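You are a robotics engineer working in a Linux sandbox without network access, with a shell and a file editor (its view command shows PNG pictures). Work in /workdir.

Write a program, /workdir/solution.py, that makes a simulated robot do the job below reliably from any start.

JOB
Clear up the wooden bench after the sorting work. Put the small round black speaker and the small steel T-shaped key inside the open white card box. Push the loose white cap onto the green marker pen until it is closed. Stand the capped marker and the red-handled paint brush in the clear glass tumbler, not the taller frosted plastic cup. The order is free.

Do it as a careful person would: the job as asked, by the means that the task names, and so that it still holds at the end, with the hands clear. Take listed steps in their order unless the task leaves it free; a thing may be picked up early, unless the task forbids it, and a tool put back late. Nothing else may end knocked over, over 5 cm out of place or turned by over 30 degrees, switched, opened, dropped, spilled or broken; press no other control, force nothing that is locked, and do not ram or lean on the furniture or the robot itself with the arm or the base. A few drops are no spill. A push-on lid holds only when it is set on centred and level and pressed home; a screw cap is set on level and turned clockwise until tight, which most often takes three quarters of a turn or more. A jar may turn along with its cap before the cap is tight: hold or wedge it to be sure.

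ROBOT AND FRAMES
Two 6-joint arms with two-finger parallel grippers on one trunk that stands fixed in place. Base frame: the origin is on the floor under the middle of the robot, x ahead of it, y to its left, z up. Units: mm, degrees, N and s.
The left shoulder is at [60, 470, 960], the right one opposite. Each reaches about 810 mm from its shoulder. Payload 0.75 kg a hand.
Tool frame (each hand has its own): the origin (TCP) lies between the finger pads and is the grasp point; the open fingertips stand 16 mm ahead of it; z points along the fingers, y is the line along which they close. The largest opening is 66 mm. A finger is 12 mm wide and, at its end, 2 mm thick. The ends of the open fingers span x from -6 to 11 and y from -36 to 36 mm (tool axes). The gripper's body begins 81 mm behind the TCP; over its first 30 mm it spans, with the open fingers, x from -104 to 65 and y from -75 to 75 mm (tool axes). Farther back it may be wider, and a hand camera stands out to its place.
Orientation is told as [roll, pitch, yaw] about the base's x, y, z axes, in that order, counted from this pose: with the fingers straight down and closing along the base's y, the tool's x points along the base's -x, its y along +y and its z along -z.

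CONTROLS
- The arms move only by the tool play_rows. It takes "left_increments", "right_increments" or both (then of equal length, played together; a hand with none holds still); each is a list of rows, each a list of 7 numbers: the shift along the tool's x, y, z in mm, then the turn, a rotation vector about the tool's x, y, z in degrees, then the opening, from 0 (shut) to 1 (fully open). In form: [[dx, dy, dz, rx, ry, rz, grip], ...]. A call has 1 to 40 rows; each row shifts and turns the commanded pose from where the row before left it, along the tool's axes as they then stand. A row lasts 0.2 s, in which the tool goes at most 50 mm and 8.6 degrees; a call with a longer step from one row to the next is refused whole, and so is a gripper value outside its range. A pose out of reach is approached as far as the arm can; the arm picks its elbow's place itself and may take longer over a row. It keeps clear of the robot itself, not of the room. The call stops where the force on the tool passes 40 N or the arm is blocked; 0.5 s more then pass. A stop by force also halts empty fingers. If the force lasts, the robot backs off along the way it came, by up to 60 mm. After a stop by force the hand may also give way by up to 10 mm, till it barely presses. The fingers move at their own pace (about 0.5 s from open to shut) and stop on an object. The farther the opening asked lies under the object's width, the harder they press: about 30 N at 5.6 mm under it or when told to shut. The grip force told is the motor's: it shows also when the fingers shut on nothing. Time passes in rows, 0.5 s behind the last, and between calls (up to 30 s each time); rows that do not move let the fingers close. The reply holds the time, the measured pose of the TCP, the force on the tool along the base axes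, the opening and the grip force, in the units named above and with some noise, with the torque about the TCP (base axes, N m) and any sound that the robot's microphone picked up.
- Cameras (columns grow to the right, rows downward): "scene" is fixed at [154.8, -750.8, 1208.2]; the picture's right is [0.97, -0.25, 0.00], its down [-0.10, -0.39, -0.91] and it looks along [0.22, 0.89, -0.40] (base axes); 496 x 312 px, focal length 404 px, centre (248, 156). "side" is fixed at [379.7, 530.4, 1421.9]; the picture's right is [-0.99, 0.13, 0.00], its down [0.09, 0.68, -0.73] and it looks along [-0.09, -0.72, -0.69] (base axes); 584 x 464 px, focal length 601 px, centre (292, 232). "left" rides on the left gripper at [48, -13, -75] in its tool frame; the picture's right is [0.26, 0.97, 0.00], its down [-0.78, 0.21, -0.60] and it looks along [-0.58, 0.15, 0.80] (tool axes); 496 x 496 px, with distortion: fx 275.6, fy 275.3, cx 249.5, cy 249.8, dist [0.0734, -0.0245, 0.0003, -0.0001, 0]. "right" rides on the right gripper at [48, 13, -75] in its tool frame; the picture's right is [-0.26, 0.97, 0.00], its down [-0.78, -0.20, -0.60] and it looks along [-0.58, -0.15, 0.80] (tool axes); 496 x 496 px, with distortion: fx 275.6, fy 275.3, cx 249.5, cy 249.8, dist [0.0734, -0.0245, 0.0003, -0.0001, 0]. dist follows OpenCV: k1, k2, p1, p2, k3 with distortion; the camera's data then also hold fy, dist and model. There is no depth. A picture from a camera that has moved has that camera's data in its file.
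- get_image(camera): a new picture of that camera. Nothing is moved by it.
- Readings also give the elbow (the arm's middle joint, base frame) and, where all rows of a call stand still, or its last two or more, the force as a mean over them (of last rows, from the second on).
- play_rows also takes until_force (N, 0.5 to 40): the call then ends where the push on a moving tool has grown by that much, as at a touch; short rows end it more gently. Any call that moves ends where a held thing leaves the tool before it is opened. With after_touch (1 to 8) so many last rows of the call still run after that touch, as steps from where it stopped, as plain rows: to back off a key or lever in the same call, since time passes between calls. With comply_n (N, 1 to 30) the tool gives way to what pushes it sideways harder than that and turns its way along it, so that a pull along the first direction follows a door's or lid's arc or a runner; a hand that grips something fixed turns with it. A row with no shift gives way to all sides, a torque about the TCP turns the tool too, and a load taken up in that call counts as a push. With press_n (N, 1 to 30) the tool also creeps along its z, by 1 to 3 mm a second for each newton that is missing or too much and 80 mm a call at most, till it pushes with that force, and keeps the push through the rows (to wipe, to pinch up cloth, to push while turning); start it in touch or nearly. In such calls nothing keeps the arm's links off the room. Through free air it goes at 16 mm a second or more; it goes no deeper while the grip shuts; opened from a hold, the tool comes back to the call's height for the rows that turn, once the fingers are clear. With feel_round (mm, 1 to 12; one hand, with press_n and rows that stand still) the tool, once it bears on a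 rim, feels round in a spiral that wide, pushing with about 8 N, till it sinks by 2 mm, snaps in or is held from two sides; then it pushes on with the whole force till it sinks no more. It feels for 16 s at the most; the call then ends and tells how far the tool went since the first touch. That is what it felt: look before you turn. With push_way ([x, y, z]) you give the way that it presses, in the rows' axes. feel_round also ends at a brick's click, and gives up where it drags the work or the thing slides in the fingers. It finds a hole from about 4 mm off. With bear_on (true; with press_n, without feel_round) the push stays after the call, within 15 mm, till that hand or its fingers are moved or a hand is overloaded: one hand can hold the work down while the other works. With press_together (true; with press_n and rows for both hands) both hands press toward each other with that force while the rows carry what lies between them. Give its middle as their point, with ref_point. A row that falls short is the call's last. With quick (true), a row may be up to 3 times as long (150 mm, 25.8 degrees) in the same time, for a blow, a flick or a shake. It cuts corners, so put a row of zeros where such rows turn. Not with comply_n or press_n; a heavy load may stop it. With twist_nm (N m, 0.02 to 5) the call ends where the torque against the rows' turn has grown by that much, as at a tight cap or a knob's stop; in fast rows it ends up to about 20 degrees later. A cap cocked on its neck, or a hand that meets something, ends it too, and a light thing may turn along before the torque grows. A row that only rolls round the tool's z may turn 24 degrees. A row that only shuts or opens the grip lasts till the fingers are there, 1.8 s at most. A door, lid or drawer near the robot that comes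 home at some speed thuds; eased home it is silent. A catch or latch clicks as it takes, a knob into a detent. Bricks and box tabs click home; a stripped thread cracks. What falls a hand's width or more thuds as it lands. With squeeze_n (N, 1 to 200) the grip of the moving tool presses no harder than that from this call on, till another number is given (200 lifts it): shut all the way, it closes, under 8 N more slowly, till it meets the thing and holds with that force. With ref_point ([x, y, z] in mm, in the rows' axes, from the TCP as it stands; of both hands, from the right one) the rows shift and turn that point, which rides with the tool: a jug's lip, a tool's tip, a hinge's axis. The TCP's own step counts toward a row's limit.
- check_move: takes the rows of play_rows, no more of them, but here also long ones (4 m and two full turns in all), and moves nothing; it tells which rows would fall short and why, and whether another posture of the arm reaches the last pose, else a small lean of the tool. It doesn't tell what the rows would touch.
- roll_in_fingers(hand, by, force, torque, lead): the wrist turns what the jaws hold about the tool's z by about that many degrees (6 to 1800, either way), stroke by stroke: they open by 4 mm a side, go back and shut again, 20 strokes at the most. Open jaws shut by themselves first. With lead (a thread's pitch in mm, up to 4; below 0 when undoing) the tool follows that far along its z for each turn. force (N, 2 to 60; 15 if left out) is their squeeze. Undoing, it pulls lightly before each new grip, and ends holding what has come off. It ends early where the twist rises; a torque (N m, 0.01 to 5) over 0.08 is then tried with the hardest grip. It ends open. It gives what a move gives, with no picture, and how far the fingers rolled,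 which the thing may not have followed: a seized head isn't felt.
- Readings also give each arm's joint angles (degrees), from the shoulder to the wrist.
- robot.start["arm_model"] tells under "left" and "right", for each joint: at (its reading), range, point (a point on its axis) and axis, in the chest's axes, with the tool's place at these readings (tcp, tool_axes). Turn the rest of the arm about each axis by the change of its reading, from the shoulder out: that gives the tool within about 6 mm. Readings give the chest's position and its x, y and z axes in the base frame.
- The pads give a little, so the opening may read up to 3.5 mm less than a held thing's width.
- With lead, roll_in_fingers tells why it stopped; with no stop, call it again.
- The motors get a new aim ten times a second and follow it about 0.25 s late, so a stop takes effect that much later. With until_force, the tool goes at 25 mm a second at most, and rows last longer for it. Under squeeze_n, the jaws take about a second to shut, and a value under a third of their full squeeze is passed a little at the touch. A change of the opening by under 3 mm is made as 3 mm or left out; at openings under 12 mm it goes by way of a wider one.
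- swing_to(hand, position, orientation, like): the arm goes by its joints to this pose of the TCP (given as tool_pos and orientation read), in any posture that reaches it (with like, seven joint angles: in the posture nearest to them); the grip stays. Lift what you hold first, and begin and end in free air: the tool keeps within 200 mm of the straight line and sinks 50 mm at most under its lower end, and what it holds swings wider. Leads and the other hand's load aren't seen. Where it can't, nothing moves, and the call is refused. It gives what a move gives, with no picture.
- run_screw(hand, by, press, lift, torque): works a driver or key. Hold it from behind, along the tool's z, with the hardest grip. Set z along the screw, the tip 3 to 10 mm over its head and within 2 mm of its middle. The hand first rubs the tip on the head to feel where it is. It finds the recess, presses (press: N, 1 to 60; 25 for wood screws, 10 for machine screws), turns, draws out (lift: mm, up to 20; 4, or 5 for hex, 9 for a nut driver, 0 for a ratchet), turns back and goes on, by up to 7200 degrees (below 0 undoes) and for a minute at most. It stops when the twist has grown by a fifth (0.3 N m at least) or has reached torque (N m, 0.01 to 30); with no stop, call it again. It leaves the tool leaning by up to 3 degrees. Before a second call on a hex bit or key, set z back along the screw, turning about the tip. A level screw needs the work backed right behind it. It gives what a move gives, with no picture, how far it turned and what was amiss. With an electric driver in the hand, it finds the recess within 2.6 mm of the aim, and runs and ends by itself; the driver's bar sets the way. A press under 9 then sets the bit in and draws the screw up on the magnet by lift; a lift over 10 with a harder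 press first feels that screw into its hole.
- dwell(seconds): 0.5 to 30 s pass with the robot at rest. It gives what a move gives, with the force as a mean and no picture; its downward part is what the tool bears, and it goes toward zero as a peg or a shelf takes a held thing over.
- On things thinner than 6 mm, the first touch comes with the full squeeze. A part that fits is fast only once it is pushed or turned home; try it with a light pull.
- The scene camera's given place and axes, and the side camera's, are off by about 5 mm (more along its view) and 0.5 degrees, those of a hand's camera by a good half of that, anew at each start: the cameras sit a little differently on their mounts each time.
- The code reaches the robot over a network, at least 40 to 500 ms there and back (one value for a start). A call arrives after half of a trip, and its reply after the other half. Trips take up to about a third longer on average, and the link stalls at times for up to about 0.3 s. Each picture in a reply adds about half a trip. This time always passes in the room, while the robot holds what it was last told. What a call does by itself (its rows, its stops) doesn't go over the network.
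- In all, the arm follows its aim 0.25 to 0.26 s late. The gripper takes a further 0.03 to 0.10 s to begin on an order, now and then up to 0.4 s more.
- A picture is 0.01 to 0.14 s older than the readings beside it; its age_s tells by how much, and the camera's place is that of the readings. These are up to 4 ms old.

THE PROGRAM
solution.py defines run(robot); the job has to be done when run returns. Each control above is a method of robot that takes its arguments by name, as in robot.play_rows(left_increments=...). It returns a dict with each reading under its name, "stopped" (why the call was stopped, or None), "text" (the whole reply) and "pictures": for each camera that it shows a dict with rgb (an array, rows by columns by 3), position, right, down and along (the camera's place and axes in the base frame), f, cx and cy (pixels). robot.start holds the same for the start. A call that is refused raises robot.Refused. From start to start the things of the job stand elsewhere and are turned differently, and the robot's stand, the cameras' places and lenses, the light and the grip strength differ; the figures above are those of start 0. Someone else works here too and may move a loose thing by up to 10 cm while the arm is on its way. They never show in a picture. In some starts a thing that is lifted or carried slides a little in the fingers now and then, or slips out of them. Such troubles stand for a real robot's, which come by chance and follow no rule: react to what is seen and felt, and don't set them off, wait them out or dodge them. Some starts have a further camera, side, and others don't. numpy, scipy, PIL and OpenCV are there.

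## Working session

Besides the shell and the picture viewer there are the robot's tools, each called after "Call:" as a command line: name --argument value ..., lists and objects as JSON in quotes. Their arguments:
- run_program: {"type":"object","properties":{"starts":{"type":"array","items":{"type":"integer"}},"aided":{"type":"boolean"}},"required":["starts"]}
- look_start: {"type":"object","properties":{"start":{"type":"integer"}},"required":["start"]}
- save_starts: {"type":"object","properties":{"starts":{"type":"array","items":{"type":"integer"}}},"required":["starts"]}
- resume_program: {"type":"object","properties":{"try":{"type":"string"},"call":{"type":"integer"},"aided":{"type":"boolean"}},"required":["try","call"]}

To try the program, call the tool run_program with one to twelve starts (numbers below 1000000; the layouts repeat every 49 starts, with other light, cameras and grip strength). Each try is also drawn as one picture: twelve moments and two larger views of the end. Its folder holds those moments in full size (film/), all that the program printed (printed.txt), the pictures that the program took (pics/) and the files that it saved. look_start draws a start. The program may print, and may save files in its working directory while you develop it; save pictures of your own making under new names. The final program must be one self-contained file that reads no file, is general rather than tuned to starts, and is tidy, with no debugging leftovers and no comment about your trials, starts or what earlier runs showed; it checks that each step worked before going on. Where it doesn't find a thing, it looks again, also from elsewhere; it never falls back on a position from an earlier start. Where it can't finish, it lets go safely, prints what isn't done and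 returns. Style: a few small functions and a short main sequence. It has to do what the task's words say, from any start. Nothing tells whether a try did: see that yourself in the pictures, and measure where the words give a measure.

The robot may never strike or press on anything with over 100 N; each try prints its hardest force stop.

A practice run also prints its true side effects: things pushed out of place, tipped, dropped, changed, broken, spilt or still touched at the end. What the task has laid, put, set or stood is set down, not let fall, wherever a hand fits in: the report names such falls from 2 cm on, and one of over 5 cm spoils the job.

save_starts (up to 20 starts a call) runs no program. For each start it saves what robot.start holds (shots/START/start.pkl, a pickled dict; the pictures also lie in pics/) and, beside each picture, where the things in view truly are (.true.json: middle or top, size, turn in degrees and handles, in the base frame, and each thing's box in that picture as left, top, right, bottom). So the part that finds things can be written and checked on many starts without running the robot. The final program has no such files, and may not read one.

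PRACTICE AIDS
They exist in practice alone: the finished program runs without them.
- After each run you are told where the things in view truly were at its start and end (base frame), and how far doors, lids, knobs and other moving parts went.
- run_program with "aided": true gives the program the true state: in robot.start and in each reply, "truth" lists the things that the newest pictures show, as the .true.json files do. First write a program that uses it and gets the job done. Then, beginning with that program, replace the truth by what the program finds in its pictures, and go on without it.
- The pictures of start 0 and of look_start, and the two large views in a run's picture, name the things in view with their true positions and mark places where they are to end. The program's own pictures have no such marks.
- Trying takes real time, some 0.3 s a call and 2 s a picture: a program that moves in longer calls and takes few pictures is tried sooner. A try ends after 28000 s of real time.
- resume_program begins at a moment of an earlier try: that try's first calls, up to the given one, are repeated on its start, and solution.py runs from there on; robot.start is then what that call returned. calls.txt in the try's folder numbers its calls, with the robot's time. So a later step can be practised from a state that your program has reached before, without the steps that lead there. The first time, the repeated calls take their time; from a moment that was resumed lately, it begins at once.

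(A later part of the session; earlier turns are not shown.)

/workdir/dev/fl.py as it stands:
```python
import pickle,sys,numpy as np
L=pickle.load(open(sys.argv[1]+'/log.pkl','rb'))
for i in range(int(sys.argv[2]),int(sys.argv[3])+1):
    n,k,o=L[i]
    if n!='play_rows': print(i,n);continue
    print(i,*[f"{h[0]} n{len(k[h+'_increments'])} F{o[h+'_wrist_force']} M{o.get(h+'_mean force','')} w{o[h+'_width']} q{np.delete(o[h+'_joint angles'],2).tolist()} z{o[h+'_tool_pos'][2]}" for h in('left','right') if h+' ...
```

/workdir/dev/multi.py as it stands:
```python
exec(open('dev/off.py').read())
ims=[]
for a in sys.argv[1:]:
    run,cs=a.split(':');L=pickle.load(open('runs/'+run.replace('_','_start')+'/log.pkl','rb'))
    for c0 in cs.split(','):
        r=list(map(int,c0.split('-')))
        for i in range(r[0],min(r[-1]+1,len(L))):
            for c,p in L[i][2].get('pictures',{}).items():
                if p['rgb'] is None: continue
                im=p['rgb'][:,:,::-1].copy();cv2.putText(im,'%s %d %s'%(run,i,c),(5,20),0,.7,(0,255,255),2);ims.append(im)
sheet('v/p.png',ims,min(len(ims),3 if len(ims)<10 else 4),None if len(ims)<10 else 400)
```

Call:
run_program --starts '[1,2,7,11]'

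```text
start 1: the program ran to its end; ended at 679 s after 218 calls; force stops 0; side effects: none; picture: runs/018_start1/film.png
truly, at the start (base frame, mm): small black speaker middle [503.0, -99.0, 742.0], turned 157.0 degrees; white card insert top [523.0, 15.0, 736.0], turned 176.0 degrees; small steel t key middle [425.0, -173.0, 738.0], turned 55.0 degrees; green marker middle [345.0, -25.0, 743.0], turned 0.0 degrees; glass tumbler middle [500.0, 130.0, 780.0], turned -90.0 degrees; narrow red paint brush middle [383.0, 275.0, 741.0], turned -97.0 degrees; marker cap middle [345.0, 102.0, 752.0], turned -90.0 degrees; frosted plastic cup middle [588.0, 110.0, 797.0], turned -90.0 degrees; black three-way socket wrench middle [515.0, 285.0, 742.0], turned -90.0 degrees; white card insert middle [523.0, 15.0, 763.0], turned 176.0 degrees; pale grey light switch middle [427.0, -302.0, 740.0], turned -73.0 degrees; black webbing strap middle [416.0, -338.0, 743.0], its own corners [[414.0, -465.0, 735.0], [406.0, -305.0, 747.0], [387.0, -282.0, 741.0], [384.0, -458.0, 735.0]], 88% lying open
truly, at the end (base frame, mm): small black speaker middle [559.0, 26.0, 746.0], turned -73.0 degrees; white card insert top [524.0, 15.0, 736.0], turned 177.0 degrees; small steel t key middle [512.0, 33.0, 742.0], turned -11.0 degrees; green marker middle [502.0, 148.0, 800.0], turned 158.0 degrees; glass tumbler middle [500.0, 130.0, 780.0], turned -90.0 degrees; narrow red paint brush middle [517.0, 113.0, 819.0], turned -27.0 degrees; black webbing strap middle [416.0, -338.0, 743.0], its own corners [[414.0, -465.0, 735.0], [406.0, -305.0, 747.0], [387.0, -282.0, 741.0], [384.0, -458.0, 735.0]], 88% lying open; marker cap middle [499.0, 167.0, 848.0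], turned -94.0 degrees; pale grey light switch middle [427.0, -302.0, 740.0], turned -73.0 degrees; black power adapter middle [451.0, -539.0, 749.0], turned 176.0 degrees; black three-way socket wrench middle [515.0, 285.0, 742.0], turned -90.0 degrees; big led bulb middle [520.0, -483.0, 765.0], turned -76.0 degrees; blue plastic clip middle [474.0, -581.0, 744.0], turned -178.0 degrees; blue bottle opener middle [546.0, -343.0, 736.0], turned -150.0 degrees; round yellow sticker middle [468.0, -644.0, 762.0], its own corners [[455.0, -635.0, 762.0], [459.0, -657.0, 762.0], [485.0, -652.0, 762.0], [481.0, -630.0, 762.0]], 100% lying open; red perfume bottle middle [571.0, -271.0, 749.0], turned 35.0 degrees
truly, parts that move: perfume bottle sprayer slides from 0 (shut) to 2 (open) mm: -0 at the start, -0 to -0 on the way, -0 at the end
75 TROUBLE the fingers missed the key
88 TROUBLE the key was not where it had been seen

start 2: the program ran to its end; ended at 936 s after 402 calls; force stops 0; side effects: none; picture: runs/018_start2/film.png
truly, at the start (base frame, mm): small black speaker middle [425.0, -202.0, 742.0], turned -122.0 degrees; white card insert top [612.0, -65.0, 736.0], turned 30.0 degrees; small steel t key middle [476.0, -84.0, 738.0], turned -178.0 degrees; green marker middle [395.0, -25.0, 743.0], turned 0.0 degrees; glass tumbler middle [550.0, 130.0, 780.0], turned -90.0 degrees; narrow red paint brush middle [475.0, 170.0, 741.0], turned 110.0 degrees; marker cap middle [395.0, 102.0, 752.0], turned -90.0 degrees; frosted plastic cup middle [638.0, 110.0, 797.0], turned -90.0 degrees; black three-way socket wrench middle [565.0, 285.0, 742.0], turned -90.0 degrees; pale grey light switch middle [477.0, -302.0, 740.0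], turned -73.0 degrees; black webbing strap middle [466.0, -338.0, 743.0], its own corners [[464.0, -465.0, 735.0], [456.0, -305.0, 747.0], [437.0, -282.0, 741.0], [434.0, -458.0, 735.0]], 88% lying open; white card insert middle [612.0, -65.0, 763.0], turned 30.0 degrees
truly, at the end (base frame, mm): small black speaker middle [642.0, -46.0, 746.0], turned 172.0 degrees; white card insert top [613.0, -65.0, 736.0], turned 30.0 degrees; small steel t key middle [606.0, -70.0, 742.0], turned 19.0 degrees; green marker middle [549.0, 136.0, 797.0], turned 130.0 degrees; glass tumbler middle [541.0, 130.0, 780.0], turned -107.0 degrees; narrow red paint brush middle [532.0, 146.0, 823.0], turned 76.0 degrees; black webbing strap middle [466.0, -338.0, 743.0], its own corners [[464.0, -465.0, 735.0], [456.0, -305.0, 747.0], [437.0, -282.0, 741.0], [434.0, -458.0, 735.0]], 88% lying open; pale grey light switch middle [477.0, -302.0, 740.0], turned -73.0 degrees; marker cap middle [551.0, 165.0, 840.0], turned -98.0 degrees; black power adapter middle [501.0, -539.0, 749.0], turned 176.0 degrees; black three-way socket wrench middle [565.0, 285.0, 742.0], turned -90.0 degrees; big led bulb middle [570.0, -483.0, 765.0], turned -76.0 degrees
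truly, parts that move: perfume bottle sprayer slides from 0 (shut) to 2 (open) mm: -0 at the start, -0 to -0 on the way, -0 at the end; timer dial turns from 0 (shut) to 330 (open) degrees: 0 at the start, 0 to 0 on the way, 0 at the end
231 TROUBLE the brush is not to be seen
265 TROUBLE the brush is not to be seen
299 TROUBLE the brush is not to be seen
333 TROUBLE the brush is not to be seen
367 TROUBLE the brush is not to be seen
401 TROUBLE the brush is not to be seen
Not done: brush in the tumbler

start 7: the program ran to its end; ended at 1129 s after 478 calls; force stops 0; side effects: none; picture: runs/018_start7/film.png
truly, at the start (base frame, mm): small black speaker middle [386.0, -196.0, 742.0], turned 47.0 degrees; white card insert top [567.0, -98.0, 736.0], turned 9.0 degrees; small steel t key middle [455.0, -44.0, 738.0], turned 151.0 degrees; green marker middle [345.0, -25.0, 743.0], turned 0.0 degrees; glass tumbler middle [500.0, 130.0, 780.0], turned -90.0 degrees; narrow red paint brush middle [409.0, 129.0, 741.0], turned 103.0 degrees; marker cap middle [345.0, 102.0, 752.0], turned -90.0 degrees; frosted plastic cup middle [588.0, 110.0, 797.0], turned -90.0 degrees; pale grey light switch middle [427.0, -302.0, 740.0], turned -73.0 degrees; black three-way socket wrench middle [515.0, 285.0, 742.0], turned -90.0 degrees; black webbing strap middle [416.0, -338.0, 743.0], its own corners [[414.0, -465.0, 735.0], [406.0, -305.0, 747.0], [387.0, -282.0, 741.0], [384.0, -458.0, 735.0]], 88% lying open; white card insert middle [567.0, -98.0, 763.0], turned 9.0 degrees; black trim bar middle [570.0, -170.0, 741.0], turned 0.0 degrees; red perfume bottle middle [571.0, -271.0, 749.0], turned 35.0 degrees
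truly, at the end (base frame, mm): small black speaker middle [583.0, -82.0, 748.0], turned -142.0 degrees; white card insert top [567.0, -98.0, 736.0], turned 9.0 degrees; small steel t key middle [561.0, -95.0, 742.0], turned -170.0 degrees; green marker middle [482.0, 124.0, 799.0], turned -31.0 degrees; glass tumbler middle [500.0, 130.0, 780.0], turned -90.0 degrees; narrow red paint brush middle [510.0, 109.0, 819.0], turned -68.0 degrees; black webbing strap middle [416.0, -338.0, 743.0], its own corners [[414.0, -465.0, 735.0], [406.0, -305.0, 747.0], [387.0, -282.0, 741.0], [384.0, -458.0, 735.0]], 88% lying open; pale grey light switch middle [427.0, -302.0, 740.0], turned -73.0 degrees; marker cap middle [466.0, 142.0, 845.0], turned -43.0 degrees; black power adapter middle [451.0, -539.0, 749.0], turned 176.0 degrees; big led bulb middle [520.0, -483.0, 765.0], turned -76.0 degrees; black three-way socket wrench middle [515.0, 285.0, 742.0], turned -90.0 degrees; blue plastic clip middle [474.0, -581.0, 744.0], turned -178.0 degrees; blue bottle opener middle [546.0, -343.0, 736.0], turned -150.0 degrees; red perfume bottle middle [571.0, -271.0, 749.0], turned 35.0 degrees; round yellow sticker middle [468.0, -644.0, 762.0], its own corners [[455.0, -635.0, 762.0], [459.0, -657.0, 762.0], [485.0, -652.0, 762.0], [481.0, -630.0, 762.0]], 100% lying open
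truly, parts that move: perfume bottle sprayer slides from 0 (shut) to 2 (open) mm: -0 at the start, -0 to -0 on the way, -0 at the end
79 TROUBLE the fingers missed the key
94 TROUBLE the key was not where it had been seen
107 TROUBLE no way to put the key in the box
221 TROUBLE the cap did not snap home
317 TROUBLE the brush is not to be seen
349 TROUBLE the brush is not to be seen
381 TROUBLE the brush is not to be seen
413 TROUBLE the brush is not to be seen
445 TROUBLE the brush is not to be seen
477 TROUBLE the brush is not to be seen
Not done: brush in the tumbler

start 11: the program ran to its end; ended at 937 s after 402 calls; force stops 0; side effects: none; picture: runs/018_start11/film.png
truly, at the start (base frame, mm): small black speaker middle [399.0, -113.0, 742.0], turned -32.0 degrees; white card insert top [516.0, -56.0, 736.0], turned -179.0 degrees; small steel t key middle [374.0, -208.0, 738.0], turned 15.0 degrees; green marker middle [345.0, -25.0, 743.0], turned 0.0 degrees; glass tumbler middle [500.0, 130.0, 780.0], turned -90.0 degrees; narrow red paint brush middle [425.0, 170.0, 741.0], turned 110.0 degrees; marker cap middle [345.0, 102.0, 752.0], turned -90.0 degrees; frosted plastic cup middle [588.0, 110.0, 797.0], turned -90.0 degrees; white card insert middle [516.0, -56.0, 763.0], turned -179.0 degrees; black three-way socket wrench middle [515.0, 285.0, 742.0], turned -90.0 degrees; pale grey light switch middle [427.0, -302.0, 740.0], turned -73.0 degrees; black webbing strap middle [416.0, -338.0, 743.0], its own corners [[414.0, -465.0, 735.0], [406.0, -305.0, 747.0], [387.0, -282.0, 741.0], [384.0, -458.0, 735.0]], 88% lying open; black trim bar middle [570.0, -170.0, 741.0], turned 0.0 degrees; red perfume bottle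 middle [571.0, -271.0, 749.0], turned 35.0 degrees; perfume bottle sprayer middle [612.0, -242.0, 749.0], slid to -0.0 (shut 0.0, open 2.0); blue bottle opener middle [546.0, -343.0, 736.0], turned -150.0 degrees
truly, at the end (base frame, mm): small black speaker middle [535.0, -44.0, 753.0], turned 83.0 degrees; white card insert top [516.0, -56.0, 736.0], turned -179.0 degrees; small steel t key middle [509.0, -53.0, 742.0], turned -4.0 degrees; green marker middle [489.0, 117.0, 799.0], turned 87.0 degrees; glass tumbler middle [500.0, 130.0, 780.0], turned -90.0 degrees; narrow red paint brush middle [511.0, 140.0, 821.0], turned 22.0 degrees; black webbing strap middle [416.0, -338.0, 743.0], its own corners [[414.0, -465.0, 735.0], [406.0, -305.0, 747.0], [387.0, -282.0, 741.0], [384.0, -458.0, 735.0]], 88% lying open; pale grey light switch middle [427.0, -302.0, 740.0], turned -73.0 degrees; marker cap middle [467.0, 112.0, 846.0], turned 47.0 degrees; black power adapter middle [451.0, -539.0, 749.0], turned 176.0 degrees; big led bulb middle [520.0, -483.0, 765.0], turned -76.0 degrees; black three-way socket wrench middle [515.0, 285.0, 742.0], turned -90.0 degrees; blue plastic clip middle [474.0, -581.0, 744.0], turned -178.0 degrees; blue bottle opener middle [546.0, -343.0, 736.0], turned -150.0 degrees; red perfume bottle middle [571.0, -271.0, 749.0], turned 35.0 degrees; white power adapter middle [468.0, -643.0, 748.0], turned -79.0 degrees
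truly, parts that move: perfume bottle sprayer slides from 0 (shut) to 2 (open) mm: -0 at the start, -0 to -0 on the way, -0 at the end
223 TROUBLE the brush is not to be seen
257 TROUBLE the brush is not to be seen
293 TROUBLE the brush is not to be seen
329 TROUBLE the brush is not to be seen
365 TROUBLE the brush is not to be seen
401 TROUBLE the brush is not to be seen
Not done: brush in the tumbler
```

```bash
cd /workdir; cat > n.sh <<'E'
#!/bin/sh
# n.sh run_start [pattern]
r=runs/$(echo $1 | sed 's/_/_start/'); grep -v 'take the\|put the\| id [a-z]* \[\]' $r/notes.txt | grep "${2:-.}" | sed 's/  */ /g; s/\[ /[/g; s/\. / /g; s/\.\]/]/g' | cut -c1-170 | awk '{if($1==p){$1="";printf "%s;",$0}else{printf " |%s;",$0;p=$1}}'; echo
E
chmod +x n.sh; for s in 1 7; do ./n.sh 018_$s | cut -d'|' -f3-; echo; done; ./n.sh 018_2 'inside\|put\|tumbler\|brush'; ./n.sh 018_11 'inside\|put\|tumbler\|brush'
```

```text
70 look key 0.96 [0.4 0.6]; |73 at [-1.1 0.6 0.5]; |74 width 0.0 5.2; |75 TROUBLE the fingers missed the key; |78 look key 0.0 [0.8 0.6]; |88 id key [0.51, 0.28, 0.11]; TROUBLE the key was not where it had been seen; |90 look key 0.95 [0.1 0.2]; |94 at [-0.6 -0.5 0.2]; |95 width 4.7 5.2; |97 load key 0.9 [0.8 0.9] 2; |99 look box 0.97 [0.6 0.2]; load key 0.89 [2.3 2.7] 2; |101 put [-0.5 0.1 -0.3]; |102 put [0.2 -0.5 -0.7]; |103 put [-1.2 0.1 -1 ]; |104 look box 0.96 [0.4 0.4]; |109 look box 0.99 [0.8 0.1]; inside key 0.53 [15 -16 -0] 89; |112 look speaker 1.0 [0.4 1.1]; |116 at [-0.6 -0.3 1.2]; |117 width 36.4 40.0; |119 load speaker 0.95 [2 2.1] 2; |121 look box 0.9 [1.3 0.2]; load speaker 0.96 [2.3 0.8] 2; |123 put [1.5 0.5 1.5]; |124 put [-0.9 -0.2 -1.9]; |125 put [0.4 -0.3 -0.2]; |126 look box 0.84 [1.6 0.6]; |131 look box 1.0 [2.6 0.5]; inside speaker 0.77 [-41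 -5 -0] 13; |133 look cap 1.0 [0.9 0.3]; |140 at [0.4 -0.6 2.3]; |141 width 15.5 17.0; |143 load cap 0.99 [0.9 1.5] 2; |146 look marker 1.0 [0.5 0.2]; |150 at [-0.4 -0.9 1.5]; |151 width 15.5 17.0; |153 load marker 0.96 [1.8 0.8] 2; bring the hands together [93 -3 121 97 70 19 98] 8.6; |158 load marker 0.91 [1.1 1.2] 2; across 0.88 0.0; load cap 0.99 [1 0.6] 2; across 0.8 2.8; |161 load marker 0.97 [0.2 0.4] 2; across 0.73 0.9; load cap 0.9 [2.8 1 ] 2; across 0.65 1.3; |170 enter [-15, -14, -14, -11, -7, -3, 1, 1, 4, 8] [-0.7 -0.4]; |174 press snap 10.0/11.9/7/15/ 12.5/12.2/11/14/ 15.0/12.2/13/18/ 17.5/12.9/18/20/snap [-0.3 -0.9 12.9] 32.7 15.5 15.5; |181 look tumbler 0.93 [1.3 0.5]; load capped marker 0.89 [1.2 0.5] 2; |183 put [-0.4 0.2 2.9]; |184 put [0.9 1.4 -0.7]; |185 put [-0.1 -0.4 1 ]; |186 look tumbler 0.86 [0.7 0.1]; |191 look tumbler 0.96 [0.7 1.2]; |193 look tumbler 0.93 [2.8 4.4]; inside capped marker 0.91 [5 4 12] 20; |196 look brush 0.97 [1.1 0.3]; |199 at [0.2 0.6 1.1]; |200 width 29.5 31.4; |202 load brush 0.94 [1.1 0.3] 2; |205 look tumbler 0.88 [0.5 3.8]; load brush 0.91 [3 1.6] 2; |207 put [0.7 0.1 0 ]; |208 put [0.9 1.9 -0.7]; |209 put [1.2 -1.2 2.3]; |210 look tumbler 0.88 [1 1]; |215 look tumbler 0.85 [1.4 3.6]; |217 look tumbler 0.82 [0.4 1.5]; inside brush 0.61 [-1 7 8] 38;

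70 look key 0.97 [0.4 0.3]; |77 at [-1.3 0.8 0.6]; |78 width 0.0 5.2; |79 TROUBLE the fingers missed the key; |82 look key 0.0 [2.8 7.9]; |94 id key [0.42]; TROUBLE the key was not where it had been seen; |97 look key 0.93 [0.6 0.8]; |101 at [-0.8 -1.4 1 ]; |102 width 4.6 5.2; |104 load key 0.46 [9.7 5.6] 30; |107 look box 0.91 [0.9 0.1]; load key 0.68 [20.6 34.7] 30; |111 put [0.4 -1.6 0.7]; |112 put [2.4 -2.9 5.7]; |113 put [-0.1 2.3 -3.4]; |128 id key [0.51]; |130 look key 0.93 [0.3 0.5]; |133 at [0.4 0.5 2 ]; |134 width 4.6 5.2; |136 load key 0.83 [2 1.9] 2; |138 look box 0.97 [0.9 0 ]; load key 0.74 [7.6 0.6] 30; |140 put [2.1 -0.6 1 ]; |141 put [0.9 -0.7 -0.7]; |142 put [-0.9 -0.7 -0.1]; |143 look box 0.83 [0.4 0.2]; |147 look box 0.97 [1 0.3]; inside key 0.64 [-25 1 2] 88; |150 look speaker 1.0 [0.3 0.6]; |154 at [-0.1 1.4 1.5]; |155 width 36.2 40.0; |157 load speaker 0.97 [0.8 1.8] 2; |160 look box 0.83 [0.3 0 ]; load speaker 0.94 [4.4 0.9] 2; |162 put [-0.4 -0.1 0.6]; |163 put [-1.5 1.9 -2.3]; |164 put [2.6 0.5 5.6]; |165 look box 1.0 [2.3 0.1]; |169 look box 0.99 [2.2 0.1]; inside speaker 1.0 [21 19 1] 11; |173 look cap 0.94 [0.3 0.3]; |176 at [-0.2 0.2 2.6]; |177 width 17.6 17.0; |179 load cap 0.97 [1.5 1.6] 2; |182 look marker 0.99 [0.9 0.3]; |185 at [-0.3 -1.6 1.7]; |186 width 15.7 17.0; |188 load marker 0.97 [1.7 1.3] 2; bring the hands together [90 -95 105 103 79 72 -19] 10.1; |193 load marker 0.98 [0.5 0.5] 2; across 0.79 1.1; load cap 0.89 [1.5 1 ] 2; across 1.0 1.1; |196 load marker 0.99 [0.9 0.3] 2; across 0.59 0.5; load cap 0.84 [3.7 7.6] 2; across 0.78 1.4; |220 enter [-14, -13, -9, -8, -7, -7, -7, -7, -7, 0, 0, 1, 0, 0, 0, 0, 0, 0, 0, 0, 0, 2, 2, 2]; |221 TROUBLE the cap did not snap home; bring the hands together [93 -2 98 91 59 22 -18] 7.7; |225 load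 marker 0.86 [0.7 0.8] 2; across 0.87 0.3; load cap 0.94 [3.4 1.2] 2; across 1.0 1.0; |228 load marker 0.9 [0.5 0.7] 2; across 0.78 0.2; load cap 0.98 [1.5 0.4] 2; across 0.93 1.7; |241 enter [-16, -16, -16, -12, -11, -11, -8, -7, -6, -3, -4, -1, 4, 7] [-0.4 0.6]; |244 press snap 10.0/11.0/10/8/ 12.5/11.1/13/9/ 15.0/11.8/18/13/snap [0.3 0.9 11.8] 32.9 15.4 17.6; |250 look tumbler 0.91 [0.2 1.5]; load capped marker 0.88 [0.9 2.4] 2; |252 put [1.6 1 0.9]; |253 put [0.5 0.6 0.4]; |254 put [-0.4 0.4 1.3]; |255 look tumbler 0.93 [0.5 0.4]; |260 look tumbler 0.94 [0.2 0.3]; |262 look tumbler 0.9 [0.6 0.4]; inside capped marker 0.91 [3 -3 14] 25; |264 look brush 0.99 [0.4 0.1]; |271 at [-2.5 2.9 0 ]; |272 width 29.7 31.4; |274 load brush 0.87 [0.6 1.1] 2; |277 look tumbler 0.78 [1.3 4.6]; load brush 0.86 [0.8 0.8] 2; |279 put [0.1 -1.3 -0.2]; |280 put [-2.8 -0.9 0.2]; |281 put [-0.4 -0.9 2.1]; |282 look tumbler 0.68 [1.3 4.6]; |317 TROUBLE the brush is not to be seen; |349 TROUBLE the brush is not to be seen; |381 TROUBLE the brush is not to be seen; |413 TROUBLE the brush is not to be seen; |445 TROUBLE the brush is not to be seen; |477 TROUBLE the brush is not to be seen;

 |67 id brush [0.76]; id tumbler [0.49]; |83 put [2.1 -0.6 0.9]; |84 put [1 -2 -1.4]; |85 put [-0.5 1.2 3.6]; |90 inside key 0.67 [-9 -2 -1] 83; |107 put [0.6 0.8 2.3]; |108 put [-1.3 -0.5 -1.6]; |109 put [1.7 0.8 1.4]; |114 inside speaker 0.82 [39 5 5] 7; |166 look tumbler 0.93 [0.3 0.4]; |168 put [-0.4 -1 0.2]; |169 put [1.7 -0.3 0 ]; |170 put [0.6 1.3 0.5]; |171 look tumbler 0.85 [0.6 0.8]; |176 look tumbler 0.76 [0.1 2.8]; |178 look tumbler 0.85 [8.3 0.4]; inside capped marker 0.49 [5 -3 19] 31; |180 look brush 0.98 [0.3 0 ]; |187 load brush 0.86 [0.4 0.6] 2; |189 look tumbler 0.86 [0.8 0.6]; load brush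 0.9 [1 0.8] 2; |191 put [-0.2 -0.6 0.8]; |192 put [2.1 1 -1.2]; |193 put [-0.6 0.2 -0.9]; |194 look tumbler 0.77 [0.3 0.6]; |231 TROUBLE the brush is not to be seen; |265 TROUBLE the brush is not to be seen; |299 TROUBLE the brush is not to be seen; |333 TROUBLE the brush is not to be seen; |367 TROUBLE the brush is not to be seen; |401 TROUBLE the brush is not to be seen;
 |66 id brush [0.61]; id tumbler [0.57]; |84 put [0.1 0.7 1.1]; |85 put [1.9 -0.4 0.5]; |86 put [-0.3 -0.7 0.3]; |91 inside key 0.69 [-11 1 2] 89; |104 put [-0.4 -0.1 2.5]; |105 put [-2.7 0.5 -2.5]; |106 put [1.3 -0.5 0.7]; |111 inside speaker 0.92 [22 15 5] 3; |156 look tumbler 0.94 [0.9 0.7]; |158 put [-0.3 0.8 -1.2]; |159 put [-0.7 -1.3 1.1]; |160 put [0.7 0.6 0.7]; |161 look tumbler 0.89 [0.5 1 ]; |166 look tumbler 0.88 [0.6 2.4]; |168 look tumbler 0.86 [1.6 2.4]; inside capped marker 0.88 [4 -0 15] 25; |171 look brush 0.97 [0.2 0.3]; |178 load brush 0.92 [1.8 0.5] 2; |181 look tumbler 0.78 [0.5 0.7]; load brush 0.9 [0.7 0.5] 2; |183 put [-0.6 -0.7 1.2]; |184 put [1.4 0.7 -0 ]; |185 put [1.2 -1.3 2.1]; |186 look tumbler 0.69 [1.2 1 ]; |223 TROUBLE the brush is not to be seen; |257 TROUBLE the brush is not to be seen; |293 TROUBLE the brush is not to be seen; |329 TROUBLE the brush is not to be seen; |365 TROUBLE the brush is not to be seen; |401 TROUBLE the brush is not to be seen;
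```

```bash
cd /workdir; python dev/multi.py 018_1:70,78,90 018_7:70,82,97,104,107,138; python dev/fl.py runs/018_start1 71 76;python dev/fl.py runs/018_start7 71 80; grep 'take the key' runs/018_start[17]/notes.txt | cut -c12-
```

```text
71 r n7 F[4.9, 3.7, 5.1] M w29.2 q[40.3, 42.0, 84.4, -2.8, 54.3, -13.0] z765.1  
72 r n6 F[5.2, 2.4, 5.0] M w29.2 q[40.4, 42.8, 85.1, -2.8, 52.7, -12.9] z755.5  
73 r n5 F[-12.0, -10.3, 5.3] M w29.2 q[40.4, 43.4, 85.1, -2.5, 51.8, -13.2] z750.4  
74 r n5 F[-11.8, -10.6, 6.5] M[-12.9, -11.03, 6.13] w0.0 q[40.4, 43.5, 85.0, -2.4, 52.0, -13.2] z750.4  
75 r n5 F[-4.3, -4.9, 0.5] M[-4.47, -4.14, -0.33] w29.2 q[40.4, 43.5, 84.9, -2.4, 52.5, -13.2] z750.7  
76 r n13 F[-3.9, -1.0, -8.8] M w29.2 q[40.4, 36.1, 84.2, -2.2, 60.8, -13.7] z816.6  
71 r n7 F[5.6, 5.5, 4.3] M w28.9 q[48.1, 59.4, 50.3, 0.1, 68.4, 74.8] z761.0  
72 r n4 F[-4.5, -4.3, 4.4] M w28.9 q[48.1, 59.7, 50.2, -0.1, 67.3, 74.8] z758.3  
73 r n2 F[-2.0, -1.2, 2.7] M w28.9 q[48.0, 59.8, 50.2, -0.2, 67.4, 74.8] z757.2  
74 r n2 F[-19.7, -22.0, 3.9] M w28.9 q[47.9, 60.6, 50.2, 0.1, 68.3, 74.5] z749.7  
75 r n2 F[14.0, 17.3, -7.5] M w28.9 q[47.8, 60.2, 50.4, 0.3, 67.6, 74.3] z752.3  
76 r n2 F[-3.7, -3.9, -7.0] M w28.9 q[47.8, 59.9, 49.7, 0.2, 68.0, 74.6] z759.4  
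77 r n8 F[-11.6, -14.2, 8.2] M w28.9 q[47.9, 60.7, 49.9, -0.2, 67.1, 74.9] z749.8  
78 r n5 F[0.9, -1.1, 12.7] M[-1.97, -4.01, 12.65] w0.0 q[47.9, 60.8, 49.9, -0.4, 68.0, 74.8] z749.2  
79 r n5 F[9.3, 11.3, 6.2] M[10.05, 10.26, 7.62] w28.1 q[48.0, 60.7, 49.9, -0.3, 66.3, 75.1] z750.0  
80 r n13 F[-2.1, -1.5, -8.6] M w28.9 q[48.1, 55.0, 48.4, -0.3, 75.2, 75.1] z814.2  
art1/notes.txt:68 take the key [  8. 248.  -0.  -3.] 3.3
art1/notes.txt:68 take the key [  8. 119.  -0.   0.] 0.1
art1/notes.txt:76 take the key [  8. 314.  -0.  -3.] 3.5
art1/notes.txt:76 take the key [  8. 116.  -0.   0.] 0.1
art1/notes.txt:88 take the key [  8. 251.  20.  -4.] 11.1
art1/notes.txt:88 take the key [ 8. 74.  0.  0.] 0.1
art7/notes.txt:68 take the key [  8. 292.   0.   2.] 0.9
art7/notes.txt:80 take the key [  8. 240.  -0.   2.] 0.9
art7/notes.txt:94 take the key [  9. 253. -26.   4.] 13.6
art7/notes.txt:94 take the key [  9. 171.  14.  -4.] 15.7
art7/notes.txt:128 take the key [  9. 302. -22.   4.] 9.3
art7/notes.txt:128 take the key [  8. 124.  23.  -4.] 9.2
art7/notes.txt:128 take the key [  8. 281. -20.  -2.] 7.5
art7/notes.txt:128 take the key [ 8. 95. 23.  0.] 7.6
```

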